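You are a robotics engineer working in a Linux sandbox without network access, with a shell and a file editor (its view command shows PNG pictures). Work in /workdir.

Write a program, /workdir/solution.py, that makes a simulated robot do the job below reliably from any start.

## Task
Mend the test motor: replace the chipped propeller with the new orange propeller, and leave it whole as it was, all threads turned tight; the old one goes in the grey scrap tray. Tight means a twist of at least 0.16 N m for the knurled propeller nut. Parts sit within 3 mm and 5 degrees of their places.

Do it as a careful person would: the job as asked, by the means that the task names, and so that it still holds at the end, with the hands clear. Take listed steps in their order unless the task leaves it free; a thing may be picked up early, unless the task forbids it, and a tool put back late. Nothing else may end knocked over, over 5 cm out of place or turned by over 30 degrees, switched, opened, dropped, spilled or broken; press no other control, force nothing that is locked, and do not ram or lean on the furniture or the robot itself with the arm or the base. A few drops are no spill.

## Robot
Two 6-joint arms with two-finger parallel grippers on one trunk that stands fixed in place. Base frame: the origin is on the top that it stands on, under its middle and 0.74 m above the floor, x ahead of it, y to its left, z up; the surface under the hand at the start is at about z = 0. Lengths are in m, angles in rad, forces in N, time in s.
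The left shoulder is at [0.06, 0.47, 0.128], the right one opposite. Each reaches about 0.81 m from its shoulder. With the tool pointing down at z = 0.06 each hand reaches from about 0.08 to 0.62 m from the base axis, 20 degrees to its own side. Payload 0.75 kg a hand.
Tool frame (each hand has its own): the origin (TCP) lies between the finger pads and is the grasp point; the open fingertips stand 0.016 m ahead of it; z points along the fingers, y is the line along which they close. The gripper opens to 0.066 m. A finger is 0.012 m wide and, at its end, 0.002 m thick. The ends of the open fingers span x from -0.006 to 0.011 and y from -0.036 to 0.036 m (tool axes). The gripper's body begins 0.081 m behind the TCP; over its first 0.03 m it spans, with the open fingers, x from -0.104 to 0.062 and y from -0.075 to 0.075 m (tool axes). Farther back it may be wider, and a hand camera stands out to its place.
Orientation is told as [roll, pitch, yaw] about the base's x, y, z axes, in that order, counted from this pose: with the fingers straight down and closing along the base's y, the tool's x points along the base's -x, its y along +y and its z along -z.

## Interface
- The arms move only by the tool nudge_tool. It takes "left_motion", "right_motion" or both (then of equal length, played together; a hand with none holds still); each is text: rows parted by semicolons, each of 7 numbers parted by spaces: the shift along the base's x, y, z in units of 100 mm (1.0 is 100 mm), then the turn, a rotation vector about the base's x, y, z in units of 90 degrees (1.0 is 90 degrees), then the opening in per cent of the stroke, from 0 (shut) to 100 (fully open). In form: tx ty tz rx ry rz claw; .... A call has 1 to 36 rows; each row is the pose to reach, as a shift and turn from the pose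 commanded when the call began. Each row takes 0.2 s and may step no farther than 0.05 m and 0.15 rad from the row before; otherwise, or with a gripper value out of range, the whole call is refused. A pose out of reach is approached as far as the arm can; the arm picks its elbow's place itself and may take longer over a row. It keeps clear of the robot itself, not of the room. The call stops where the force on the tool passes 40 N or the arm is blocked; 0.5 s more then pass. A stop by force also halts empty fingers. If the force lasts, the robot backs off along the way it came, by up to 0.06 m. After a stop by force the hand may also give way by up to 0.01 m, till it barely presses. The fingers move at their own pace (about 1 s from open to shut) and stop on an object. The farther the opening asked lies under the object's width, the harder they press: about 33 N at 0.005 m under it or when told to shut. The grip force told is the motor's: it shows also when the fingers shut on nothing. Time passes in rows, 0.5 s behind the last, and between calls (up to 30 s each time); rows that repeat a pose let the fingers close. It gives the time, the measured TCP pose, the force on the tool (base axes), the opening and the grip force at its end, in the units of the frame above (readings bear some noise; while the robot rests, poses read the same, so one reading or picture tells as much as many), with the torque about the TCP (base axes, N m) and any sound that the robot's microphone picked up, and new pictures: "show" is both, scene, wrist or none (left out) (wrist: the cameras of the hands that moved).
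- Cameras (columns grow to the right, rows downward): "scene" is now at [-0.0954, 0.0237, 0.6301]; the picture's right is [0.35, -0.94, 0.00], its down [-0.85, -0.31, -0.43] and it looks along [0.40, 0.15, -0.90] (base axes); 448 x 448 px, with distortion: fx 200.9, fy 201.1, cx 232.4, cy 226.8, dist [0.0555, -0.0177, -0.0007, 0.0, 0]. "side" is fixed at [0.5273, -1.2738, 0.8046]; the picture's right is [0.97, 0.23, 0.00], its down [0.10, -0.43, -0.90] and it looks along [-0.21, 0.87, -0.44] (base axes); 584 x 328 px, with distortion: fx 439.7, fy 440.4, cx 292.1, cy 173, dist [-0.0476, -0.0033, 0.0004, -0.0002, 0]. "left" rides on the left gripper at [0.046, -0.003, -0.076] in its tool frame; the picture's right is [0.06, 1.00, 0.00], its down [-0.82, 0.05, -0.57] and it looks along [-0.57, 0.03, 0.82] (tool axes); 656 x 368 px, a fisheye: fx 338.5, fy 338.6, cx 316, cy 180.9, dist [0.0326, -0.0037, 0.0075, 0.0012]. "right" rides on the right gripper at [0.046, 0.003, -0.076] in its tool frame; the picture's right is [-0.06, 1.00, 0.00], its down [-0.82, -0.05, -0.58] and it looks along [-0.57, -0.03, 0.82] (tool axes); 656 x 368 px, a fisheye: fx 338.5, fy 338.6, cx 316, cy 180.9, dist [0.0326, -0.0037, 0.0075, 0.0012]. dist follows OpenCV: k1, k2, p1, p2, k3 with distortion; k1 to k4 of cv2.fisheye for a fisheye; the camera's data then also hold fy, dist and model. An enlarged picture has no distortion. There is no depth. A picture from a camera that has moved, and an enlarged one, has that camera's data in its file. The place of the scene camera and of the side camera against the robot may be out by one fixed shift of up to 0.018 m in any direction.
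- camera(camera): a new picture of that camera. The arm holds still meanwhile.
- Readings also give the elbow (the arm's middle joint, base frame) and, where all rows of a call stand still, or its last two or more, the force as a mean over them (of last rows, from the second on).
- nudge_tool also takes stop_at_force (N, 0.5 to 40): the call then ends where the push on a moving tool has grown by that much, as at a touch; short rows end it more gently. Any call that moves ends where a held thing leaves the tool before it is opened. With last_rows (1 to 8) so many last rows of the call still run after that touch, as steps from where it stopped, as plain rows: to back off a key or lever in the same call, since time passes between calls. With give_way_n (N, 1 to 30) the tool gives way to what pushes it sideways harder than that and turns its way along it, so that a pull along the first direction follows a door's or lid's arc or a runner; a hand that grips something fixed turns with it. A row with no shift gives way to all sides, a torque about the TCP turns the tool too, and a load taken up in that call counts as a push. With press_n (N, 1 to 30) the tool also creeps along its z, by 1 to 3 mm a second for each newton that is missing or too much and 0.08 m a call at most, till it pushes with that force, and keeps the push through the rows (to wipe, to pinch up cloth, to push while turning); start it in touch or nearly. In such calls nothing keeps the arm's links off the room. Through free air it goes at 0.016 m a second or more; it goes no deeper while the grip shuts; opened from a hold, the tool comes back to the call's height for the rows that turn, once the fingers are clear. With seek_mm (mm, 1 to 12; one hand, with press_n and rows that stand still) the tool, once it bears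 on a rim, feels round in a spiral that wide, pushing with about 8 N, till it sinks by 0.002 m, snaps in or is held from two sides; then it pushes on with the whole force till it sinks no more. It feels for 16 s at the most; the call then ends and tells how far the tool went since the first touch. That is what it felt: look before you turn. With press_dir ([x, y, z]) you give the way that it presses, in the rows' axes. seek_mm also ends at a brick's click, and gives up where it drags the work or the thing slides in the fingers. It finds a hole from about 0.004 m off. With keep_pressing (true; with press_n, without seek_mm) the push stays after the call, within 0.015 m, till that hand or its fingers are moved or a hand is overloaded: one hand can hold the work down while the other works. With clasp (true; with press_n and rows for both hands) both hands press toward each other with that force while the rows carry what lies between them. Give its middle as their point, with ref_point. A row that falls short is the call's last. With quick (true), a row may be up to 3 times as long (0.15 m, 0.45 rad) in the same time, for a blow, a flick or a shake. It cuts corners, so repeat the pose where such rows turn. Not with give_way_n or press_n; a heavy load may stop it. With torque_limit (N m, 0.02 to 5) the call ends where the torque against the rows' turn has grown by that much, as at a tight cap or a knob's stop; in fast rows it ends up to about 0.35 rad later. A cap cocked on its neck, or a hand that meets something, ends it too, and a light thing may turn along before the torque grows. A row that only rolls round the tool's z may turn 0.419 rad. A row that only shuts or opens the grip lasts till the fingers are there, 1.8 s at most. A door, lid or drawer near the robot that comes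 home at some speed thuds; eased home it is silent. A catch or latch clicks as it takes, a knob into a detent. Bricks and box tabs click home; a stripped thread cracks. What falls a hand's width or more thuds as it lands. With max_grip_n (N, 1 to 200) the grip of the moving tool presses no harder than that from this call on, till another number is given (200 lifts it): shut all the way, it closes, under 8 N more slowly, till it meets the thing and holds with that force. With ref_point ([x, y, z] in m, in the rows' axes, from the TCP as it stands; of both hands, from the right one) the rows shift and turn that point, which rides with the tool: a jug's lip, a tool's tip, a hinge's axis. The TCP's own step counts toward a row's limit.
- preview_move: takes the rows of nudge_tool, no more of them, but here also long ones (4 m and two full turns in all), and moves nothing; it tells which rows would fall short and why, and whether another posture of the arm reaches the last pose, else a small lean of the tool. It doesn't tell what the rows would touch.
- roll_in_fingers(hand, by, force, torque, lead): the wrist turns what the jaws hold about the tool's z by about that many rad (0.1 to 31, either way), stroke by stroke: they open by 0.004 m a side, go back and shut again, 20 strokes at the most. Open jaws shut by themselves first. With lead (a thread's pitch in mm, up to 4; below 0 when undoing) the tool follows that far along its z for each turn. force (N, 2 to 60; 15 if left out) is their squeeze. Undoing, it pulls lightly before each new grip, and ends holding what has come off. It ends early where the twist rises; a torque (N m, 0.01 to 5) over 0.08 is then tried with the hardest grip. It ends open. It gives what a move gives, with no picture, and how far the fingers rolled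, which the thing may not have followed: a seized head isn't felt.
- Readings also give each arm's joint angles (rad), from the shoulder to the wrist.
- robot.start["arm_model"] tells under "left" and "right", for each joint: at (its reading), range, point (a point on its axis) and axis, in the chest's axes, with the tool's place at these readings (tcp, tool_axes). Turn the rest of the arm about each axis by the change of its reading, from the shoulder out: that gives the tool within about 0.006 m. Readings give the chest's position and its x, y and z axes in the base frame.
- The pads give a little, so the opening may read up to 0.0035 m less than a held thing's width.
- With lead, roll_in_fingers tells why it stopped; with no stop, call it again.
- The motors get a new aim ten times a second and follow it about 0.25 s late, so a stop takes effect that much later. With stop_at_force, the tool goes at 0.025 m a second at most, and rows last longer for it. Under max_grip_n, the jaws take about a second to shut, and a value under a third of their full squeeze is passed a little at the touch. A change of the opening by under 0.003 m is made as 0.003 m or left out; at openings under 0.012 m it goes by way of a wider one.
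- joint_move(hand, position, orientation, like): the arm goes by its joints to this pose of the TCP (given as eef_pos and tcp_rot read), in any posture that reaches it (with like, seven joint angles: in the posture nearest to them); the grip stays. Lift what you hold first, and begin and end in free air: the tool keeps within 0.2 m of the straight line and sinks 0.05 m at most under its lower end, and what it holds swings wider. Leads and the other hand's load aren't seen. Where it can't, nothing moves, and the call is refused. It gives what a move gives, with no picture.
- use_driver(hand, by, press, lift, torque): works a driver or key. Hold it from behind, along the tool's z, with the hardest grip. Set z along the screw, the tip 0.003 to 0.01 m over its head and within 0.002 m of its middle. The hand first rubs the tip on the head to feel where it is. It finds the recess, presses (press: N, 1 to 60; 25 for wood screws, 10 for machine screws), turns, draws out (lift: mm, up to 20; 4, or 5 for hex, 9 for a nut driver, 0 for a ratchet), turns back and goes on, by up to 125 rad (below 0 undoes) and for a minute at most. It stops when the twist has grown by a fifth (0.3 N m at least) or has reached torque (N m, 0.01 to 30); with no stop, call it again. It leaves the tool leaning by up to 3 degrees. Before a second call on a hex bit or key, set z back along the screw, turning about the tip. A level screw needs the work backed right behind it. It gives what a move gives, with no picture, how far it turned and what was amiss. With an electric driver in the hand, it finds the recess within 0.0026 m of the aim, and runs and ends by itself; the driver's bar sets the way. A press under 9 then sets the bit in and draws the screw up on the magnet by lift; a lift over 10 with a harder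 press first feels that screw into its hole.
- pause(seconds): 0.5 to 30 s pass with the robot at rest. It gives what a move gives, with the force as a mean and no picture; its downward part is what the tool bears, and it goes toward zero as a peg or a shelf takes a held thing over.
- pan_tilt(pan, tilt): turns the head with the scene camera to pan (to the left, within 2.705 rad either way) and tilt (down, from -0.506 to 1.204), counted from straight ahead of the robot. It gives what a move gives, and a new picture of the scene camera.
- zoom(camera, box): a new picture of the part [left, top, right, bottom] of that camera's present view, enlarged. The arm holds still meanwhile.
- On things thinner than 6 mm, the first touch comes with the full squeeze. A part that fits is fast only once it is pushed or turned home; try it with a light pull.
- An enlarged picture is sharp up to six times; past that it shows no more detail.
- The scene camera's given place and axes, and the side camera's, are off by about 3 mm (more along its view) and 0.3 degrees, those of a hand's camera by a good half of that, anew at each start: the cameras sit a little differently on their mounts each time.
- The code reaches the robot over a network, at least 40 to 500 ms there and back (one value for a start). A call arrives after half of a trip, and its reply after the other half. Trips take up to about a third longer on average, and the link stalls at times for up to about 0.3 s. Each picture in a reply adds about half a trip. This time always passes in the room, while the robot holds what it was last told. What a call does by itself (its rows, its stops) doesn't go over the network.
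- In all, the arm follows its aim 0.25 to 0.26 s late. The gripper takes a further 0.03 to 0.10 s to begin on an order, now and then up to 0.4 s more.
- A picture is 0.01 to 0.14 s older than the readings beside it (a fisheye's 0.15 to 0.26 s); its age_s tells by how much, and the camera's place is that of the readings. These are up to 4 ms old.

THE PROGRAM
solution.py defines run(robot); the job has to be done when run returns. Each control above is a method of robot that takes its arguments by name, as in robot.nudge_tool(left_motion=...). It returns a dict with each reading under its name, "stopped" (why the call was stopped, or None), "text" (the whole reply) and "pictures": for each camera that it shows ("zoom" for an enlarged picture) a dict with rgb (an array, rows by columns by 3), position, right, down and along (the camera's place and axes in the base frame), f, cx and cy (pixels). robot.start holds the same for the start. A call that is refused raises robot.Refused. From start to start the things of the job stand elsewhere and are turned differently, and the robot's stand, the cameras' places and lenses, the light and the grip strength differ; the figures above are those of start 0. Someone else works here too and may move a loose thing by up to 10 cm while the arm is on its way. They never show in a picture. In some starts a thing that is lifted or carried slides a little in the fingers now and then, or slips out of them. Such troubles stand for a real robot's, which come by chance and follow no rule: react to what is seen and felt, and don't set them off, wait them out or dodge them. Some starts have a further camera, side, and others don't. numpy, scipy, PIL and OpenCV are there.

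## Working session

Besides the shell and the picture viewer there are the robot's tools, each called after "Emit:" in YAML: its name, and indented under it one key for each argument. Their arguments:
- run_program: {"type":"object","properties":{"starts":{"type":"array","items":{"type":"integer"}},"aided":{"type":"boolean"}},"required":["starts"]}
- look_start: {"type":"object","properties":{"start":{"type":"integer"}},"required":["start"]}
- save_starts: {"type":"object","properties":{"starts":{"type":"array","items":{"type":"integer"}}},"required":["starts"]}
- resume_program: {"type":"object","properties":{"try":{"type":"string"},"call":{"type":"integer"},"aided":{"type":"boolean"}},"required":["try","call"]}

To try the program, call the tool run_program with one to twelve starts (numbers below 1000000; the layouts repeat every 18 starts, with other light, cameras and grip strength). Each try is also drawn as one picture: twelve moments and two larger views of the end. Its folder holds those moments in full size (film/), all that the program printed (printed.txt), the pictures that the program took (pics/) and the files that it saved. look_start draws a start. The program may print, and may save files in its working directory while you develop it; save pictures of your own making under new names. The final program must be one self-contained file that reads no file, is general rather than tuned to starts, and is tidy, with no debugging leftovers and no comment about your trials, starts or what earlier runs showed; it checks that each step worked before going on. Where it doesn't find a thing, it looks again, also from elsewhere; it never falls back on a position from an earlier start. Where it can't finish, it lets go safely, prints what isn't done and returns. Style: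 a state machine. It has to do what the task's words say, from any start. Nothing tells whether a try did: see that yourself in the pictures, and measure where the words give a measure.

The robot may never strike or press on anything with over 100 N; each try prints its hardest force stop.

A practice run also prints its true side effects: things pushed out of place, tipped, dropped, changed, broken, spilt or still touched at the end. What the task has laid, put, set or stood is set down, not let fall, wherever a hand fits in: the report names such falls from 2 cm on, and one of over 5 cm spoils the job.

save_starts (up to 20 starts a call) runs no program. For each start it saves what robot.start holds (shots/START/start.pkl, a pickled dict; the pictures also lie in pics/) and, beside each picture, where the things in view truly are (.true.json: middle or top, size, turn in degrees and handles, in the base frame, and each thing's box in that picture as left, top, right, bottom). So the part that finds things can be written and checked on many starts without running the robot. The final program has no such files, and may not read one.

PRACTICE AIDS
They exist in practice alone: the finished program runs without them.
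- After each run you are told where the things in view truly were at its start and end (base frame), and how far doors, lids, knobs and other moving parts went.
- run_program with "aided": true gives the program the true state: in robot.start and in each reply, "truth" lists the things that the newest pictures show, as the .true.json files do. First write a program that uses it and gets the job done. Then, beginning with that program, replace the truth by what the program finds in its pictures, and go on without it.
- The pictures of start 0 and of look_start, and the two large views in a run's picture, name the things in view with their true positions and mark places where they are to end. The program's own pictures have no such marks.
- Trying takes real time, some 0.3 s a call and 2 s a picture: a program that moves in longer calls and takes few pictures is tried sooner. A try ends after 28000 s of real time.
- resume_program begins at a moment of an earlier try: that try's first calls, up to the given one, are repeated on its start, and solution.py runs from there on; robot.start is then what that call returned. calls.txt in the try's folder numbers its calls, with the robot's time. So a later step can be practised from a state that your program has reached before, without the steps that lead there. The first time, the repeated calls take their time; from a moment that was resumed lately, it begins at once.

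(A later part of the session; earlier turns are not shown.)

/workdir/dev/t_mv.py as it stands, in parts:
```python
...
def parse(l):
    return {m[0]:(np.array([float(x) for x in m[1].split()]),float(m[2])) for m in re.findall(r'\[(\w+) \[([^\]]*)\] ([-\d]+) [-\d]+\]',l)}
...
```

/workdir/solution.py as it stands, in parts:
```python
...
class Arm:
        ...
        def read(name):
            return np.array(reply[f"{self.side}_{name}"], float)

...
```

Emit:
run_program:
  starts: [814,735,819,812,817,824,827,815]
  aided: true

```text
start 814: the program ran to its end; ended at 723 s after 618 calls; force stops 0; side effects: none; picture: runs/078_start814/film.png
truly, at the start (base frame, m): motor test stand middle [0.431, 0.086, 0.061], turned -88.0 degrees; orange propeller middle [0.457, 0.284, 0.006], turned -99.0 degrees; white spinner cone middle [0.431, 0.086, 0.115], turned -88.0 degrees; chipped propeller middle [0.431, 0.096, 0.083], turned -88.0 degrees; scrap top [0.287, -0.06, 0.004], turned -97.0 degrees; grey scrap tray middle [0.287, -0.06, 0.011], turned -97.0 degrees; yellow supply lead middle [0.316, -0.25, 0.003]; yellow plug middle [0.355, -0.29, 0.006], turned -90.0 degrees; leaflet middle [0.636, -0.004, 0.133], turned -87.0 degrees; white plug middle [0.375, -0.343, 0.006], turned -90.0 degrees; white lead middle [0.279, -0.395, 0.002]
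truly, at the end (base frame, m): motor test stand middle [0.43, 0.086, 0.061], turned -89.0 degrees; orange propeller middle [0.43, 0.087, 0.083], turned 91.0 degrees; white spinner cone middle [0.43, 0.086, 0.115], turned -88.0 degrees; chipped propeller middle [0.297, -0.063, 0.01], turned 173.0 degrees; scrap top [0.287, -0.06, 0.004], turned -97.0 degrees; white lead middle [0.279, -0.395, 0.002]; white plug middle [0.375, -0.447, 0.006], turned -90.0 degrees; red plug middle [0.378, -0.493, 0.006], turned -90.0 degrees; white plug middle [0.375, -0.343, 0.006], turned -90.0 degrees; yellow plug middle [0.355, -0.29, 0.006], turned -90.0 degrees; yellow supply lead middle [0.316, -0.25, 0.003]; purple hard-case pack middle [0.472, -0.625, 0.028], turned -90.0 degrees
The motor is mended.

start 735: the program ran to its end; ended at 866 s after 592 calls; force stops 0; side effects: none; picture: runs/078_start735/film.png
truly, at the start (base frame, m): motor test stand middle [0.382, 0.099, 0.061], turned -67.0 degrees; orange propeller middle [0.33, 0.285, 0.006], turned 151.0 degrees; white spinner cone middle [0.382, 0.099, 0.115], turned -67.0 degrees; chipped propeller middle [0.379, 0.108, 0.083], turned -67.0 degrees; scrap top [0.263, -0.123, 0.004], turned -76.0 degrees; grey scrap tray middle [0.263, -0.123, 0.011], turned -76.0 degrees; yellow supply lead middle [0.316, -0.25, 0.003]; yellow plug middle [0.355, -0.29, 0.006], turned -90.0 degrees; leaflet middle [0.618, 0.097, 0.133], turned -86.0 degrees; white plug middle [0.375, -0.343, 0.006], turned -90.0 degrees; white lead middle [0.279, -0.395, 0.002]
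truly, at the end (base frame, m): motor test stand middle [0.383, 0.099, 0.061], turned -67.0 degrees; orange propeller middle [0.383, 0.099, 0.083], turned -67.0 degrees; white spinner cone middle [0.383, 0.099, 0.115], turned -67.0 degrees; chipped propeller middle [0.276, -0.127, 0.01], turned -163.0 degrees; scrap top [0.263, -0.123, 0.004], turned -76.0 degrees; white lead middle [0.279, -0.395, 0.002]; white plug middle [0.375, -0.447, 0.006], turned -90.0 degrees; red plug middle [0.378, -0.493, 0.006], turned -90.0 degrees; white plug middle [0.375, -0.343, 0.006], turned -90.0 degrees; yellow plug middle [0.355, -0.29, 0.006], turned -90.0 degrees; yellow supply lead middle [0.316, -0.25, 0.003]; purple hard-case pack middle [0.472, -0.625, 0.028], turned -90.0 degrees; grey scrap tray middle [0.263, -0.123, 0.011], turned -76.0 degrees
The motor is mended.

start 819: the program ran to its end; ended at 842 s after 678 calls; force stops 0; side effects: none; picture: runs/078_start819/film.png
truly, at the start (base frame, m): motor test stand middle [0.444, 0.046, 0.061], turned -98.0 degrees; orange propeller middle [0.198, 0.113, 0.006], turned 167.0 degrees; white spinner cone middle [0.444, 0.046, 0.115], turned -98.0 degrees; chipped propeller middle [0.446, 0.056, 0.083], turned -98.0 degrees; scrap top [0.294, -0.122, 0.004], turned -88.0 degrees; grey scrap tray middle [0.294, -0.122, 0.011], turned -88.0 degrees; yellow supply lead middle [0.316, -0.251, 0.003]; yellow plug middle [0.355, -0.29, 0.006], turned -90.0 degrees; white plug middle [0.374, -0.343, 0.006], turned -90.0 degrees; white lead middle [0.279, -0.395, 0.002]; leaflet middle [0.653, 0.069, 0.133], turned -90.0 degrees; white plug middle [0.374, -0.447, 0.006], turned -90.0 degrees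; red plug middle [0.378, -0.493, 0.006], turned -90.0 degrees
truly, at the end (base frame, m): motor test stand middle [0.444, 0.047, 0.061], turned -99.0 degrees; orange propeller middle [0.444, 0.046, 0.083], turned -98.0 degrees; white spinner cone middle [0.444, 0.047, 0.115], turned -99.0 degrees; chipped propeller middle [0.302, -0.126, 0.01], turned -172.0 degrees; scrap top [0.291, -0.118, 0.004], turned -88.0 degrees; white lead middle [0.279, -0.395, 0.002]; white plug middle [0.374, -0.447, 0.006], turned -90.0 degrees; red plug middle [0.378, -0.493, 0.006], turned -90.0 degrees; white plug middle [0.374, -0.343, 0.006], turned -90.0 degrees; yellow plug middle [0.355, -0.29, 0.006], turned -90.0 degrees; yellow supply lead middle [0.316, -0.251, 0.003]; purple hard-case pack middle [0.472, -0.625, 0.028], turned -90.0 degrees; grey scrap tray middle [0.291, -0.118, 0.011], turned -88.0 degrees
PICK_UP (nut): a move was stopped (stopped in row 6 (left hand): the held thing left the tool; the commanded pose is now the measured one)
The motor is mended.

start 812: the program ran to its end; ended at 858 s after 600 calls; force stops 0; side effects: none; picture: runs/078_start812/film.png
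truly, at the start (base frame, m): motor test stand middle [0.376, 0.106, 0.061], turned -44.0 degrees; orange propeller middle [0.288, 0.234, 0.006], turned 177.0 degrees; white spinner cone middle [0.376, 0.106, 0.115], turned -44.0 degrees; chipped propeller middle [0.369, 0.113, 0.083], turned -44.0 degrees; scrap top [0.215, -0.078, 0.004], turned -105.0 degrees; grey scrap tray middle [0.215, -0.078, 0.011], turned -105.0 degrees; yellow supply lead middle [0.266, -0.201, 0.003]; leaflet middle [0.593, 0.125, 0.133], turned -91.0 degrees; yellow plug middle [0.305, -0.24, 0.006], turned -90.0 degrees; white plug middle [0.324, -0.293, 0.006], turned -90.0 degrees; white lead middle [0.229, -0.345, 0.002]; white plug middle [0.324, -0.397, 0.006], turned -90.0 degrees
truly, at the end (base frame, m): motor test stand middle [0.374, 0.107, 0.061], turned -45.0 degrees; orange propeller middle [0.374, 0.107, 0.083], turned -44.0 degrees; white spinner cone middle [0.374, 0.107, 0.115], turned -43.0 degrees; chipped propeller middle [0.223, -0.082, 0.01], turned 166.0 degrees; scrap top [0.215, -0.078, 0.004], turned -105.0 degrees; red plug middle [0.328, -0.443, 0.006], turned -90.0 degrees; white plug middle [0.324, -0.397, 0.006], turned -90.0 degrees; white lead middle [0.229, -0.345, 0.002]; white plug middle [0.324, -0.293, 0.006], turned -90.0 degrees; purple hard-case pack middle [0.422, -0.575, 0.028], turned -90.0 degrees; yellow plug middle [0.305, -0.24, 0.006], turned -90.0 degrees; yellow supply lead middle [0.266, -0.201, 0.003]; grey scrap tray middle [0.215, -0.078, 0.011], turned -105.0 degrees
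PICK_UP (nut): it is not where it was
The motor is mended.

start 817: the program ran to its end; ended at 843 s after 588 calls; force stops 0; side effects: none; picture: runs/078_start817/film.png
truly, at the start (base frame, m): motor test stand middle [0.315, 0.146, 0.061], turned -25.0 degrees; orange propeller middle [0.296, 0.281, 0.006], turned -6.0 degrees; white spinner cone middle [0.315, 0.146, 0.115], turned -25.0 degrees; chipped propeller middle [0.306, 0.151, 0.083], turned -25.0 degrees; scrap top [0.201, -0.063, 0.004], turned -83.0 degrees; purple hard-case pack middle [0.422, -0.575, 0.028], turned -90.0 degrees; red plug middle [0.328, -0.443, 0.006], turned -90.0 degrees; white plug middle [0.324, -0.397, 0.006], turned -90.0 degrees; white plug middle [0.324, -0.293, 0.006], turned -90.0 degrees; white lead middle [0.229, -0.345, 0.002]; yellow plug middle [0.305, -0.24, 0.006], turned -90.0 degrees; yellow supply lead middle [0.266, -0.201, 0.003]
truly, at the end (base frame, m): motor test stand middle [0.314, 0.147, 0.061], turned -26.0 degrees; orange propeller middle [0.313, 0.146, 0.083], turned 153.0 degrees; white spinner cone middle [0.314, 0.147, 0.115], turned -24.0 degrees; chipped propeller middle [0.211, -0.064, 0.01], turned -173.0 degrees; scrap top [0.201, -0.063, 0.004], turned -83.0 degrees; purple hard-case pack middle [0.422, -0.575, 0.028], turned -90.0 degrees; red plug middle [0.328, -0.443, 0.006], turned -90.0 degrees; white plug middle [0.324, -0.397, 0.006], turned -90.0 degrees; white plug middle [0.324, -0.293, 0.006], turned -90.0 degrees; white lead middle [0.229, -0.345, 0.002]; yellow plug middle [0.305, -0.24, 0.006], turned -90.0 degrees; yellow supply lead middle [0.266, -0.201, 0.003]
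The motor is mended.

start 824: the program ran to its end; ended at 826 s after 594 calls; force stops 0; side effects: none; picture: runs/078_start824/film.png
truly, at the start (base frame, m): motor test stand middle [0.411, 0.073, 0.061], turned -110.0 degrees; orange propeller middle [0.337, 0.238, 0.006], turned -176.0 degrees; white spinner cone middle [0.411, 0.073, 0.115], turned -110.0 degrees; chipped propeller middle [0.414, 0.082, 0.083], turned -110.0 degrees; scrap top [0.285, -0.098, 0.004], turned -77.0 degrees; grey scrap tray middle [0.285, -0.098, 0.011], turned -77.0 degrees; yellow supply lead middle [0.316, -0.251, 0.003]; yellow plug middle [0.355, -0.29, 0.006], turned -90.0 degrees; leaflet middle [0.624, -0.004, 0.133], turned -88.0 degrees; white plug middle [0.374, -0.343, 0.006], turned -90.0 degrees; white lead middle [0.279, -0.395, 0.002]; white plug middle [0.374, -0.447, 0.006], turned -90.0 degrees
truly, at the end (base frame, m): motor test stand middle [0.411, 0.073, 0.061], turned -110.0 degrees; orange propeller middle [0.411, 0.072, 0.083], turned 70.0 degrees; white spinner cone middle [0.411, 0.073, 0.115], turned -53.0 degrees; chipped propeller middle [0.277, -0.107, 0.01], turned 15.0 degrees; scrap top [0.285, -0.098, 0.004], turned -77.0 degrees; white lead middle [0.279, -0.395, 0.002]; white plug middle [0.374, -0.447, 0.006], turned -90.0 degrees; red plug middle [0.378, -0.493, 0.006], turned -90.0 degrees; white plug middle [0.374, -0.343, 0.006], turned -90.0 degrees; yellow plug middle [0.355, -0.29, 0.006], turned -90.0 degrees; yellow supply lead middle [0.316, -0.251, 0.003]; purple hard-case pack middle [0.472, -0.625, 0.028], turned -90.0 degrees; grey scrap tray middle [0.285, -0.098, 0.011], turned -77.0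 degrees
PICK_UP (spinner): it is not where it was
The motor is mended.

start 827: the program ran to its end; ended at 749 s after 583 calls; force stops 0; side effects: none; picture: runs/078_start827/film.png
truly, at the start (base frame, m): motor test stand middle [0.265, 0.255, 0.061], turned -146.0 degrees; orange propeller middle [0.412, 0.281, 0.006], turned 99.0 degrees; white spinner cone middle [0.265, 0.255, 0.115], turned -146.0 degrees; chipped propeller middle [0.273, 0.26, 0.083], turned -146.0 degrees; scrap top [0.342, 0.029, 0.004], turned -102.0 degrees; purple hard-case pack middle [0.472, -0.525, 0.028], turned -90.0 degrees; red plug middle [0.378, -0.393, 0.006], turned -90.0 degrees; white plug middle [0.374, -0.347, 0.006], turned -90.0 degrees; white lead middle [0.279, -0.295, 0.002]; white plug middle [0.374, -0.243, 0.006], turned -90.0 degrees; yellow plug middle [0.355, -0.19, 0.006], turned -90.0 degrees; yellow supply lead middle [0.316, -0.151, 0.003]; green receiver battery middle [0.358, -0.85, 0.015], turned -6.0 degrees
truly, at the end (base frame, m): motor test stand middle [0.264, 0.254, 0.061], turned -146.0 degrees; orange propeller middle [0.265, 0.254, 0.083], turned 34.0 degrees; white spinner cone middle [0.264, 0.254, 0.115], turned -133.0 degrees; chipped propeller middle [0.349, 0.026, 0.01], turned 168.0 degrees; scrap top [0.342, 0.029, 0.004], turned -102.0 degrees; purple hard-case pack middle [0.472, -0.525, 0.028], turned -90.0 degrees; red plug middle [0.378, -0.393, 0.006], turned -90.0 degrees; white plug middle [0.374, -0.347, 0.006], turned -90.0 degrees; white lead middle [0.279, -0.295, 0.002]; white plug middle [0.374, -0.243, 0.006], turned -90.0 degrees; yellow plug middle [0.355, -0.19, 0.006],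 turned -90.0 degrees; yellow supply lead middle [0.316, -0.151, 0.003]; green receiver battery middle [0.358, -0.85, 0.015], turned -6.0 degrees
The motor is mended.

start 815: the program ran to its end; ended at 709 s after 597 calls; force stops 0; side effects: none; picture: runs/078_start815/film.png
truly, at the start (base frame, m): motor test stand middle [0.388, 0.048, 0.061], turned -82.0 degrees; orange propeller middle [0.255, 0.214, 0.006], turned 178.0 degrees; white spinner cone middle [0.388, 0.048, 0.115], turned -82.0 degrees; chipped propeller middle [0.386, 0.058, 0.083], turned -82.0 degrees; scrap top [0.194, -0.119, 0.004], turned -84.0 degrees; grey scrap tray middle [0.194, -0.119, 0.011], turned -84.0 degrees; leaflet middle [0.597, 0.072, 0.133], turned -92.0 degrees; yellow supply lead middle [0.266, -0.251, 0.003]; yellow plug middle [0.305, -0.29, 0.006], turned -90.0 degrees; white plug middle [0.324, -0.343, 0.006], turned -90.0 degrees; white lead middle [0.229, -0.395, 0.002]
truly, at the end (base frame, m): motor test stand middle [0.388, 0.047, 0.061], turned -82.0 degrees; orange propeller middle [0.388, 0.048, 0.083], turned -83.0 degrees; white spinner cone middle [0.388, 0.047, 0.115], turned -81.0 degrees; chipped propeller middle [0.206, -0.121, 0.01], turned -173.0 degrees; scrap top [0.194, -0.119, 0.004], turned -84.0 degrees; white plug middle [0.324, -0.447, 0.006], turned -90.0 degrees; white lead middle [0.229, -0.395, 0.002]; red plug middle [0.328, -0.493, 0.006], turned -90.0 degrees; white plug middle [0.324, -0.343, 0.006], turned -90.0 degrees; yellow plug middle [0.305, -0.29, 0.006], turned -90.0 degrees; yellow supply lead middle [0.266, -0.251, 0.003]; purple hard-case pack middle [0.422, -0.625, 0.028], turned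 -90.0 degrees; grey scrap tray middle [0.194, -0.119, 0.011], turned -84.0 degrees
The motor is mended.
```

```bash
cd /workdir/dev; cat build.sh; ./build.sh final; cp ../solution.py final_v4.py; wc ../solution.py; awk 'length>120' ../solution.py | head; grep -n -i -E "dbg|debug|truth|open\(|pickle|imwrite|save|trial|start [0-9]" ../solution.py | head -20; python3 -c "import ast;ast.parse(open('/workdir/solution.py').read())"; diff final_v3.py final_v4.py
```

```text
#!/bin/bash
# build.sh final | dev | RUN STATE
cd /workdir/dev
if [ "$1" = final ]; then cat sol/p*.py > ../solution.py; exit; fi
cat sol/p*.py dbg.py > ../solution.py
if [ "$1" != dev ]; then
  sed -i "s#^RESUME = None#RESUME = '/workdir/runs/$1/state$2.pkl'#" ../solution.py
  T=$(grep "^== $2 t=" ../runs/$1/log.txt | sed 's/.* t=\([0-9.]*\).*/\1/')
  grep " $T s" ../runs/$1/calls.txt | tail -3
fi
python3 -m py_compile ../solution.py
if [ -n "$FAULT" ]; then python3 - <<'P'
import os
s=open('/workdir/solution.py').read()
open('/workdir/solution.py','w').write(s.replace('FAULT = None','FAULT = '+repr(open(os.environ['FAULT']).read())))
P
fi
 2005 11904 99204 ../solution.py
1025c1025
< TURNING_HEIGHT = 0.115                   # of the TCP while it turns the nut, the fingertips clear of the blades
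---
> TURNING_HEIGHT = 0.115                   # of the TCP while it turns the seated nut, the fingertips clear of the blades
1816c1816
<             place = at(self.stand, TURNING_HEIGHT + 0.002)
---
>             place = at(self.stand, TURNING_HEIGHT + self.nut_rise / 2 + 0.002)
1825c1825,1826
<         place = at(self.stand + np.clip(0.7 * (self.home - self.stand), -0.001, 0.001), TURNING_HEIGHT)
---
>         homeward = np.clip(0.7 * (self.home - self.stand), -0.001, 0.001)
>         place = at(self.stand + homeward, TURNING_HEIGHT + self.nut_rise / 2)
```

Emit:
run_program:
  starts: [906,907,908,909,910,911,912,913,914,915,916,917]

```text
start 906: the program ran to its end; ended at 750 s after 570 calls; force stops 0; side effects: none; picture: runs/079_start906/film.png
truly, at the start (base frame, m): motor test stand middle [0.289, 0.057, 0.061], turned -107.0 degrees; orange propeller middle [0.254, 0.212, 0.006], turned 178.0 degrees; white spinner cone middle [0.289, 0.057, 0.115], turned -107.0 degrees; chipped propeller middle [0.292, 0.067, 0.083], turned -107.0 degrees; scrap top [0.272, -0.092, 0.004], turned -94.0 degrees; grey scrap tray middle [0.272, -0.092, 0.011], turned -94.0 degrees; yellow supply lead middle [0.316, -0.251, 0.003]; yellow plug middle [0.355, -0.29, 0.006], turned -90.0 degrees; white plug middle [0.374, -0.343, 0.006], turned -90.0 degrees; white lead middle [0.279, -0.395, 0.002]; leaflet middle [0.629, 0.174, 0.133], turned -85.0 degrees; white plug middle [0.374, -0.447, 0.006], turned -90.0 degrees
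truly, at the end (base frame, m): motor test stand middle [0.288, 0.058, 0.061], turned -108.0 degrees; orange propeller middle [0.289, 0.058, 0.083], turned -108.0 degrees; white spinner cone middle [0.288, 0.058, 0.115], turned -107.0 degrees; chipped propeller middle [0.269, -0.094, 0.01], turned 176.0 degrees; scrap top [0.272, -0.092, 0.004], turned -94.0 degrees; white lead middle [0.279, -0.395, 0.002]; white plug middle [0.374, -0.447, 0.006], turned -90.0 degrees; red plug middle [0.378, -0.493, 0.006], turned -90.0 degrees; white plug middle [0.374, -0.343, 0.006], turned -90.0 degrees; yellow plug middle [0.355, -0.29, 0.006], turned -90.0 degrees; yellow supply lead middle [0.316, -0.251, 0.003]; purple hard-case pack middle [0.472, -0.625, 0.028], turned -90.0 degrees; grey scrap tray middle [0.272, -0.092, 0.011], turned -94.0 degrees
The motor is mended.

start 907: the program ran to its end; ended at 890 s after 567 calls; force stops 0; side effects: none; picture: runs/079_start907/film.png
truly, at the start (base frame, m): motor test stand middle [0.315, 0.146, 0.061], turned -25.0 degrees; orange propeller middle [0.296, 0.281, 0.006], turned -6.0 degrees; white spinner cone middle [0.315, 0.146, 0.115], turned -25.0 degrees; chipped propeller middle [0.306, 0.151, 0.083], turned -25.0 degrees; scrap top [0.201, -0.063, 0.004], turned -83.0 degrees; grey scrap tray middle [0.201, -0.063, 0.011], turned -83.0 degrees; yellow supply lead middle [0.266, -0.201, 0.003]; leaflet middle [0.561, 0.04, 0.133], turned -88.0 degrees; yellow plug middle [0.305, -0.24, 0.006], turned -90.0 degrees; white plug middle [0.324, -0.293, 0.006], turned -90.0 degrees; white lead middle [0.229, -0.345, 0.002]
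truly, at the end (base frame, m): motor test stand middle [0.315, 0.146, 0.061], turned -25.0 degrees; orange propeller middle [0.314, 0.146, 0.083], turned 154.0 degrees; white spinner cone middle [0.315, 0.146, 0.115], turned -27.0 degrees; chipped propeller middle [0.21, -0.068, 0.01], turned -174.0 degrees; scrap top [0.202, -0.063, 0.004], turned -83.0 degrees; red plug middle [0.328, -0.443, 0.006], turned -90.0 degrees; white plug middle [0.324, -0.397, 0.006], turned -90.0 degrees; white lead middle [0.229, -0.345, 0.002]; white plug middle [0.324, -0.293, 0.006], turned -90.0 degrees; purple hard-case pack middle [0.422, -0.575, 0.028], turned -90.0 degrees; yellow plug middle [0.305, -0.24, 0.006], turned -90.0 degrees; yellow supply lead middle [0.266, -0.201, 0.003]
The motor is mended.

start 908: the program ran to its end; ended at 873 s after 604 calls; force stops 0; side effects: none; picture: runs/079_start908/film.png
truly, at the start (base frame, m): motor test stand middle [0.369, 0.073, 0.061], turned -64.0 degrees; orange propeller middle [0.24, 0.244, 0.006], turned -21.0 degrees; white spinner cone middle [0.369, 0.073, 0.115], turned -64.0 degrees; chipped propeller middle [0.365, 0.082, 0.083], turned -64.0 degrees; scrap top [0.245, -0.111, 0.004], turned -83.0 degrees; grey scrap tray middle [0.245, -0.111, 0.011], turned -83.0 degrees; yellow supply lead middle [0.316, -0.25, 0.003]; yellow plug middle [0.355, -0.29, 0.006], turned -90.0 degrees; white plug middle [0.375, -0.343, 0.006], turned -90.0 degrees; leaflet middle [0.632, 0.106, 0.133], turned -88.0 degrees; white lead middle [0.279, -0.395, 0.002]; white plug middle [0.375, -0.447, 0.006], turned -90.0 degrees
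truly, at the end (base frame, m): motor test stand middle [0.369, 0.073, 0.061], turned -64.0 degrees; orange propeller middle [0.369, 0.074, 0.083], turned -64.0 degrees; white spinner cone middle [0.369, 0.073, 0.115], turned -56.0 degrees; chipped propeller middle [0.255, -0.112, 0.01], turned -171.0 degrees; scrap top [0.245, -0.111, 0.004], turned -83.0 degrees; white lead middle [0.279, -0.395, 0.002]; white plug middle [0.375, -0.447, 0.006], turned -90.0 degrees; red plug middle [0.378, -0.493, 0.006], turned -90.0 degrees; white plug middle [0.375, -0.343, 0.006], turned -90.0 degrees; yellow plug middle [0.355, -0.29, 0.006], turned -90.0 degrees; yellow supply lead middle [0.316, -0.25, 0.003]; purple hard-case pack middle [0.472, -0.625, 0.028], turned -90.0 degrees; grey scrap tray middle [0.245, -0.111, 0.011], turned -83.0 degrees
The motor is mended.

start 909: the program ran to its end; ended at 755 s after 597 calls; force stops 0; side effects: none; picture: runs/079_start909/film.png
truly, at the start (base frame, m): motor test stand middle [0.444, 0.047, 0.061], turned -98.0 degrees; orange propeller middle [0.198, 0.113, 0.006], turned 167.0 degrees; white spinner cone middle [0.444, 0.047, 0.115], turned -98.0 degrees; chipped propeller middle [0.446, 0.056, 0.083], turned -98.0 degrees; scrap top [0.294, -0.122, 0.004], turned -88.0 degrees; grey scrap tray middle [0.294, -0.122, 0.011], turned -88.0 degrees; yellow supply lead middle [0.316, -0.25, 0.003]; yellow plug middle [0.355, -0.29, 0.006], turned -90.0 degrees; white plug middle [0.375, -0.343, 0.006], turned -90.0 degrees; white lead middle [0.279, -0.395, 0.002]; leaflet middle [0.653, 0.069, 0.133], turned -90.0 degrees; white plug middle [0.375, -0.447, 0.006], turned -90.0 degrees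; red plug middle [0.378, -0.493, 0.006], turned -90.0 degrees
truly, at the end (base frame, m): motor test stand middle [0.444, 0.047, 0.061], turned -98.0 degrees; orange propeller middle [0.444, 0.047, 0.083], turned -99.0 degrees; white spinner cone middle [0.444, 0.047, 0.115], turned -107.0 degrees; chipped propeller middle [0.303, -0.127, 0.01], turned -172.0 degrees; scrap top [0.291, -0.119, 0.004], turned -87.0 degrees; white lead middle [0.279, -0.395, 0.002]; white plug middle [0.375, -0.447, 0.006], turned -90.0 degrees; red plug middle [0.378, -0.493, 0.006], turned -90.0 degrees; white plug middle [0.375, -0.343, 0.006], turned -90.0 degrees; yellow plug middle [0.355, -0.29, 0.006], turned -90.0 degrees; yellow supply lead middle [0.316, -0.25, 0.003]; purple hard-case pack middle [0.472, -0.625, 0.028], turned -90.0 degrees; grey scrap tray middle [0.291, -0.119, 0.011], turned -87.0 degrees
The motor is mended.

start 910: the program ran to its end; ended at 798 s after 619 calls; force stops 0; side effects: none; picture: runs/079_start910/film.png
truly, at the start (base frame, m): motor test stand middle [0.344, 0.117, 0.061], turned -66.0 degrees; orange propeller middle [0.254, 0.319, 0.006], turned -39.0 degrees; white spinner cone middle [0.344, 0.117, 0.115], turned -66.0 degrees; chipped propeller middle [0.34, 0.126, 0.083], turned -66.0 degrees; scrap top [0.23, -0.069, 0.004], turned -72.0 degrees; grey scrap tray middle [0.23, -0.069, 0.011], turned -72.0 degrees; leaflet middle [0.566, 0.057, 0.133], turned -88.0 degrees; yellow supply lead middle [0.266, -0.25, 0.003]; yellow plug middle [0.305, -0.29, 0.006], turned -90.0 degrees; white plug middle [0.325, -0.343, 0.006], turned -90.0 degrees
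truly, at the end (base frame, m): motor test stand middle [0.344, 0.117, 0.061], turned -66.0 degrees; orange propeller middle [0.344, 0.118, 0.083], turned -66.0 degrees; white spinner cone middle [0.344, 0.117, 0.115], turned -63.0 degrees; chipped propeller middle [0.242, -0.065, 0.01], turned -161.0 degrees; scrap top [0.23, -0.069, 0.004], turned -72.0 degrees; white plug middle [0.325, -0.447, 0.006], turned -90.0 degrees; white lead middle [0.229, -0.395, 0.002]; white plug middle [0.325, -0.343, 0.006], turned -90.0 degrees; red plug middle [0.328, -0.493, 0.006], turned -90.0 degrees; yellow plug middle [0.305, -0.29, 0.006], turned -90.0 degrees; yellow supply lead middle [0.266, -0.25, 0.003]; purple hard-case pack middle [0.422, -0.625, 0.028], turned -90.0 degrees
The motor is mended.

start 911: the program ran to its end; ended at 755 s after 548 calls; force stops 0; side effects: none; picture: runs/079_start911/film.png
truly, at the start (base frame, m): motor test stand middle [0.344, 0.16, 0.061], turned -71.0 degrees; orange propeller middle [0.367, 0.332, 0.006], turned -1.0 degrees; white spinner cone middle [0.344, 0.16, 0.115], turned -71.0 degrees; chipped propeller middle [0.341, 0.169, 0.083], turned -71.0 degrees; scrap top [0.292, 0.012, 0.004], turned -91.0 degrees; purple hard-case pack middle [0.472, -0.525, 0.028], turned -90.0 degrees; red plug middle [0.378, -0.393, 0.006], turned -90.0 degrees; white plug middle [0.374, -0.347, 0.006], turned -90.0 degrees; white lead middle [0.279, -0.295, 0.002]; white plug middle [0.374, -0.243, 0.006], turned -90.0 degrees; yellow plug middle [0.355, -0.19, 0.006], turned -90.0 degrees; leaflet middle [0.623, 0.198, 0.133], turned -91.0 degrees; yellow supply lead middle [0.316, -0.151, 0.003];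 green receiver battery middle [0.358, -0.85, 0.015], turned -6.0 degrees; orange receiver middle [0.258, -0.85, 0.009], turned -170.0 degrees
truly, at the end (base frame, m): motor test stand middle [0.344, 0.16, 0.061], turned -71.0 degrees; orange propeller middle [0.344, 0.161, 0.083], turned 109.0 degrees; white spinner cone middle [0.344, 0.16, 0.115], turned -60.0 degrees; chipped propeller middle [0.302, 0.01, 0.01], turned 178.0 degrees; scrap top [0.292, 0.012, 0.004], turned -91.0 degrees; purple hard-case pack middle [0.472, -0.525, 0.028], turned -90.0 degrees; red plug middle [0.378, -0.393, 0.006], turned -90.0 degrees; white plug middle [0.374, -0.347, 0.006], turned -90.0 degrees; white lead middle [0.279, -0.295, 0.002]; white plug middle [0.374, -0.243, 0.006], turned -90.0 degrees; yellow plug middle [0.355, -0.19, 0.006], turned -90.0 degrees; yellow supply lead middle [0.316, -0.151, 0.003]; green receiver battery middle [0.358, -0.85, 0.015], turned -6.0 degrees; orange receiver middle [0.258, -0.85, 0.009], turned -170.0 degrees
The motor is mended.

start 912: the program ran to its end; ended at 717 s after 578 calls; force stops 0; side effects: none; picture: runs/079_start912/film.png
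truly, at the start (base frame, m): motor test stand middle [0.375, 0.141, 0.061], turned -92.0 degrees; orange propeller middle [0.365, 0.355, 0.006], turned -48.0 degrees; white spinner cone middle [0.375, 0.141, 0.115], turned -92.0 degrees; chipped propeller middle [0.375, 0.151, 0.083], turned -92.0 degrees; scrap top [0.229, -0.085, 0.004], turned -66.0 degrees; white plug middle [0.374, -0.447, 0.006], turned -90.0 degrees; red plug middle [0.378, -0.493, 0.006], turned -90.0 degrees; white plug middle [0.374, -0.343, 0.006], turned -90.0 degrees; white lead middle [0.279, -0.395, 0.002]; purple hard-case pack middle [0.472, -0.625, 0.028], turned -90.0 degrees; yellow plug middle [0.355, -0.29, 0.006], turned -90.0 degrees; yellow supply lead middle [0.316, -0.251, 0.003]; leaflet middle [0.629, 0.012, 0.133], turned -86.0 degrees
truly, at the end (base frame, m): motor test stand middle [0.374, 0.141, 0.061], turned -92.0 degrees; orange propeller middle [0.375, 0.142, 0.083], turned 89.0 degrees; white spinner cone middle [0.374, 0.141, 0.115], turned -92.0 degrees; chipped propeller middle [0.239, -0.084, 0.01], turned -155.0 degrees; scrap top [0.229, -0.085, 0.004], turned -66.0 degrees; white plug middle [0.374, -0.447, 0.006], turned -90.0 degrees; red plug middle [0.378, -0.493, 0.006], turned -90.0 degrees; white plug middle [0.374, -0.343, 0.006], turned -90.0 degrees; white lead middle [0.279, -0.395, 0.002]; purple hard-case pack middle [0.472, -0.625, 0.028], turned -90.0 degrees; yellow plug middle [0.355, -0.29, 0.006], turned -90.0 degrees; yellow supply lead middle [0.316, -0.251, 0.003]
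The motor is mended.

start 913: the program ran to its end; ended at 706 s after 571 calls; force stops 0; side effects: none; picture: runs/079_start913/film.png
truly, at the start (base frame, m): motor test stand middle [0.326, 0.129, 0.061], turned -97.0 degrees; orange propeller middle [0.274, 0.304, 0.006], turned 30.0 degrees; white spinner cone middle [0.326, 0.129, 0.115], turned -97.0 degrees; chipped propeller middle [0.327, 0.139, 0.083], turned -97.0 degrees; scrap top [0.277, -0.07, 0.004], turned -73.0 degrees; red plug middle [0.378, -0.493, 0.006], turned -90.0 degrees; white plug middle [0.374, -0.447, 0.006], turned -90.0 degrees; white plug middle [0.374, -0.343, 0.006], turned -90.0 degrees; white lead middle [0.279, -0.395, 0.002]; purple hard-case pack middle [0.472, -0.625, 0.028], turned -90.0 degrees; yellow plug middle [0.355, -0.29, 0.006], turned -90.0 degrees; yellow supply lead middle [0.316, -0.251, 0.003]; leaflet middle [0.618, 0.117, 0.133], turned -87.0 degrees
truly, at the end (base frame, m): motor test stand middle [0.326, 0.129, 0.061], turned -97.0 degrees; orange propeller middle [0.326, 0.13, 0.083], turned -97.0 degrees; white spinner cone middle [0.326, 0.129, 0.115], turned -97.0 degrees; chipped propeller middle [0.285, -0.068, 0.01], turned -162.0 degrees; scrap top [0.276, -0.067, 0.004], turned -73.0 degrees; white plug middle [0.374, -0.447, 0.006], turned -90.0 degrees; red plug middle [0.378, -0.493, 0.006], turned -90.0 degrees; white plug middle [0.374, -0.343, 0.006], turned -90.0 degrees; white lead middle [0.279, -0.395, 0.002]; purple hard-case pack middle [0.472, -0.625, 0.028], turned -90.0 degrees; yellow plug middle [0.355, -0.29, 0.006], turned -90.0 degrees; yellow supply lead middle [0.316, -0.251, 0.003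]
The motor is mended.

start 914: the program ran to its end; ended at 865 s after 611 calls; force stops 0; side effects: none; picture: runs/079_start914/film.png
truly, at the start (base frame, m): motor test stand middle [0.411, 0.073, 0.061], turned -110.0 degrees; orange propeller middle [0.337, 0.238, 0.006], turned -176.0 degrees; white spinner cone middle [0.411, 0.073, 0.115], turned -110.0 degrees; chipped propeller middle [0.414, 0.082, 0.083], turned -110.0 degrees; scrap top [0.285, -0.098, 0.004], turned -77.0 degrees; grey scrap tray middle [0.285, -0.098, 0.011], turned -77.0 degrees; yellow supply lead middle [0.316, -0.251, 0.003]; yellow plug middle [0.355, -0.29, 0.006], turned -90.0 degrees; leaflet middle [0.624, -0.004, 0.133], turned -88.0 degrees; white plug middle [0.374, -0.343, 0.006], turned -90.0 degrees; white lead middle [0.279, -0.395, 0.002]; white plug middle [0.374, -0.447, 0.006], turned -90.0 degrees
truly, at the end (base frame, m): motor test stand middle [0.411, 0.073, 0.061], turned -110.0 degrees; orange propeller middle [0.411, 0.073, 0.083], turned 70.0 degrees; white spinner cone middle [0.411, 0.073, 0.115], turned -100.0 degrees; chipped propeller middle [0.276, -0.105, 0.01], turned 15.0 degrees; scrap top [0.284, -0.098, 0.004], turned -77.0 degrees; white lead middle [0.279, -0.395, 0.002]; white plug middle [0.374, -0.447, 0.006], turned -90.0 degrees; red plug middle [0.378, -0.493, 0.006], turned -90.0 degrees; white plug middle [0.374, -0.343, 0.006], turned -90.0 degrees; yellow plug middle [0.355, -0.29, 0.006], turned -90.0 degrees; yellow supply lead middle [0.316, -0.251, 0.003]; purple hard-case pack middle [0.472, -0.625, 0.028], turned -90.0 degrees; grey scrap tray middle [0.284, -0.098, 0.011], turned -77.0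 degrees
PICK_UP (washer): it is not where it was
The motor is mended.

start 915: the program ran to its end; ended at 797 s after 601 calls; force stops 0; side effects: none; picture: runs/079_start915/film.png
truly, at the start (base frame, m): motor test stand middle [0.382, 0.099, 0.061], turned -67.0 degrees; orange propeller middle [0.33, 0.285, 0.006], turned 151.0 degrees; white spinner cone middle [0.382, 0.099, 0.115], turned -67.0 degrees; chipped propeller middle [0.379, 0.108, 0.083], turned -67.0 degrees; scrap top [0.263, -0.123, 0.004], turned -76.0 degrees; grey scrap tray middle [0.263, -0.123, 0.011], turned -76.0 degrees; yellow supply lead middle [0.316, -0.251, 0.003]; yellow plug middle [0.355, -0.29, 0.006], turned -90.0 degrees; leaflet middle [0.618, 0.097, 0.133], turned -86.0 degrees; white plug middle [0.374, -0.343, 0.006], turned -90.0 degrees; white lead middle [0.279, -0.395, 0.002]
truly, at the end (base frame, m): motor test stand middle [0.382, 0.1, 0.061], turned -67.0 degrees; orange propeller middle [0.382, 0.1, 0.083], turned -67.0 degrees; white spinner cone middle [0.382, 0.1, 0.115], turned -31.0 degrees; chipped propeller middle [0.275, -0.122, 0.01], turned -163.0 degrees; scrap top [0.262, -0.119, 0.004], turned -76.0 degrees; white lead middle [0.279, -0.395, 0.002]; white plug middle [0.374, -0.447, 0.006], turned -90.0 degrees; red plug middle [0.378, -0.493, 0.006], turned -90.0 degrees; white plug middle [0.374, -0.343, 0.006], turned -90.0 degrees; yellow plug middle [0.355, -0.29, 0.006], turned -90.0 degrees; yellow supply lead middle [0.316, -0.251, 0.003]; purple hard-case pack middle [0.472, -0.625, 0.028], turned -90.0 degrees; grey scrap tray middle [0.262, -0.119, 0.011], turned -76.0 degrees
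The motor is mended.

start 916: the program ran to its end; ended at 800 s after 595 calls; force stops 0; side effects: none; picture: runs/079_start916/film.png
truly, at the start (base frame, m): motor test stand middle [0.348, 0.085, 0.061], turned -90.0 degrees; orange propeller middle [0.346, 0.27, 0.006], turned 148.0 degrees; white spinner cone middle [0.348, 0.085, 0.115], turned -90.0 degrees; chipped propeller middle [0.348, 0.095, 0.083], turned -90.0 degrees; scrap top [0.265, -0.099, 0.004], turned -92.0 degrees; grey scrap tray middle [0.265, -0.099, 0.011], turned -92.0 degrees; yellow supply lead middle [0.316, -0.25, 0.003]; leaflet middle [0.612, 0.149, 0.133], turned -93.0 degrees; yellow plug middle [0.355, -0.29, 0.006], turned -90.0 degrees; white plug middle [0.375, -0.343, 0.006], turned -90.0 degrees; white lead middle [0.279, -0.395, 0.002]
truly, at the end (base frame, m): motor test stand middle [0.348, 0.084, 0.061], turned -90.0 degrees; orange propeller middle [0.348, 0.084, 0.083], turned -90.0 degrees; white spinner cone middle [0.348, 0.084, 0.115], turned -84.0 degrees; chipped propeller middle [0.278, -0.102, 0.01], turned -179.0 degrees; scrap top [0.265, -0.097, 0.004], turned -92.0 degrees; white lead middle [0.279, -0.395, 0.002]; white plug middle [0.375, -0.447, 0.006], turned -90.0 degrees; red plug middle [0.378, -0.493, 0.006], turned -90.0 degrees; white plug middle [0.375, -0.343, 0.006], turned -90.0 degrees; yellow plug middle [0.355, -0.29, 0.006], turned -90.0 degrees; yellow supply lead middle [0.316, -0.25, 0.003]; purple hard-case pack middle [0.472, -0.625, 0.028], turned -90.0 degrees; grey scrap tray middle [0.265, -0.097, 0.011], turned -92.0 degrees
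PICK_UP (washer): it is not where it was
The motor is mended.

start 917: the program ran to its end; ended at 698 s after 580 calls; force stops 0; side effects: none; picture: runs/079_start917/film.png
truly, at the start (base frame, m): motor test stand middle [0.265, 0.255, 0.061], turned -146.0 degrees; orange propeller middle [0.412, 0.281, 0.006], turned 99.0 degrees; white spinner cone middle [0.265, 0.255, 0.115], turned -146.0 degrees; chipped propeller middle [0.273, 0.26, 0.083], turned -146.0 degrees; scrap top [0.342, 0.029, 0.004], turned -102.0 degrees; purple hard-case pack middle [0.472, -0.525, 0.028], turned -90.0 degrees; red plug middle [0.378, -0.393, 0.006], turned -90.0 degrees; white plug middle [0.374, -0.347, 0.006], turned -90.0 degrees; white lead middle [0.279, -0.295, 0.002]; white plug middle [0.374, -0.243, 0.006], turned -90.0 degrees; yellow plug middle [0.355, -0.19, 0.006], turned -90.0 degrees; leaflet middle [0.617, 0.147, 0.133], turned -90.0 degrees; yellow supply lead middle [0.316, -0.151, 0.003]; grey scrap tray middle [0.342, 0.029, 0.011], turned -102.0 degrees; green receiver battery middle [0.358, -0.85, 0.015], turned -6.0 degrees
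truly, at the end (base frame, m): motor test stand middle [0.265, 0.255, 0.061], turned -146.0 degrees; orange propeller middle [0.265, 0.255, 0.083], turned 34.0 degrees; white spinner cone middle [0.265, 0.255, 0.115], turned -158.0 degrees; chipped propeller middle [0.335, 0.027, 0.01], turned 166.0 degrees; scrap top [0.342, 0.029, 0.004], turned -102.0 degrees; purple hard-case pack middle [0.472, -0.525, 0.028], turned -90.0 degrees; red plug middle [0.378, -0.393, 0.006], turned -90.0 degrees; white plug middle [0.374, -0.347, 0.006], turned -90.0 degrees; white lead middle [0.279, -0.295, 0.002]; white plug middle [0.374, -0.243, 0.006], turned -90.0 degrees; yellow plug middle [0.355, -0.19, 0.006], turned -90.0 degrees; yellow supply lead middle [0.316, -0.151, 0.003]; green receiver battery middle [0.358, -0.85, 0.015], turned -6.0 degrees
PICK_UP (washer): it is not where it was
The motor is mended.
```

```bash
cd /workdir/runs; ls 079_start906; for d in 079_*; do echo "== $d"; cat $d/printed.txt; done; tail -30 079_start906/calls.txt | cut -c1-260; grep -n "roll_in" 079_start906/calls.txt | cut -c1-400
```

```text
calls.txt
film
film.png
pics
printed.txt
solution.py
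== 079_start906
The motor is mended.
== 079_start907
The motor is mended.
== 079_start908
The motor is mended.
== 079_start909
The motor is mended.
== 079_start910
The motor is mended.
== 079_start911
The motor is mended.
== 079_start912
The motor is mended.
== 079_start913
The motor is mended.
== 079_start914
PICK_UP (washer): it is not where it was
The motor is mended.
== 079_start915
The motor is mended.
== 079_start916
PICK_UP (washer): it is not where it was
The motor is mended.
== 079_start917
PICK_UP (washer): it is not where it was
The motor is mended.
541 715.7 s nudge_tool
542 717.0 s nudge_tool
543 718.3 s nudge_tool
544 720.4 s nudge_tool
545 721.6 s pause
546 721.9 s camera
547 722.4 s zoom
548 723.1 s camera
549 725.3 s nudge_tool
550 726.2 s nudge_tool
551 727.1 s nudge_tool
552 728.0 s nudge_tool
553 728.9 s nudge_tool
554 729.9 s nudge_tool
555 730.8 s nudge_tool
556 731.7 s nudge_tool
557 732.6 s nudge_tool
558 733.6 s nudge_tool
559 734.5 s nudge_tool
560 735.4 s nudge_tool
561 737.4 s nudge_tool
562 738.3 s joint_move
563 740.0 s nudge_tool
564 741.2 s nudge_tool
565 742.3 s nudge_tool
566 743.5 s pause
567 743.7 s camera
568 745.5 s nudge_tool
569 749.3 s nudge_tool
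570 749.6 s zoom
```

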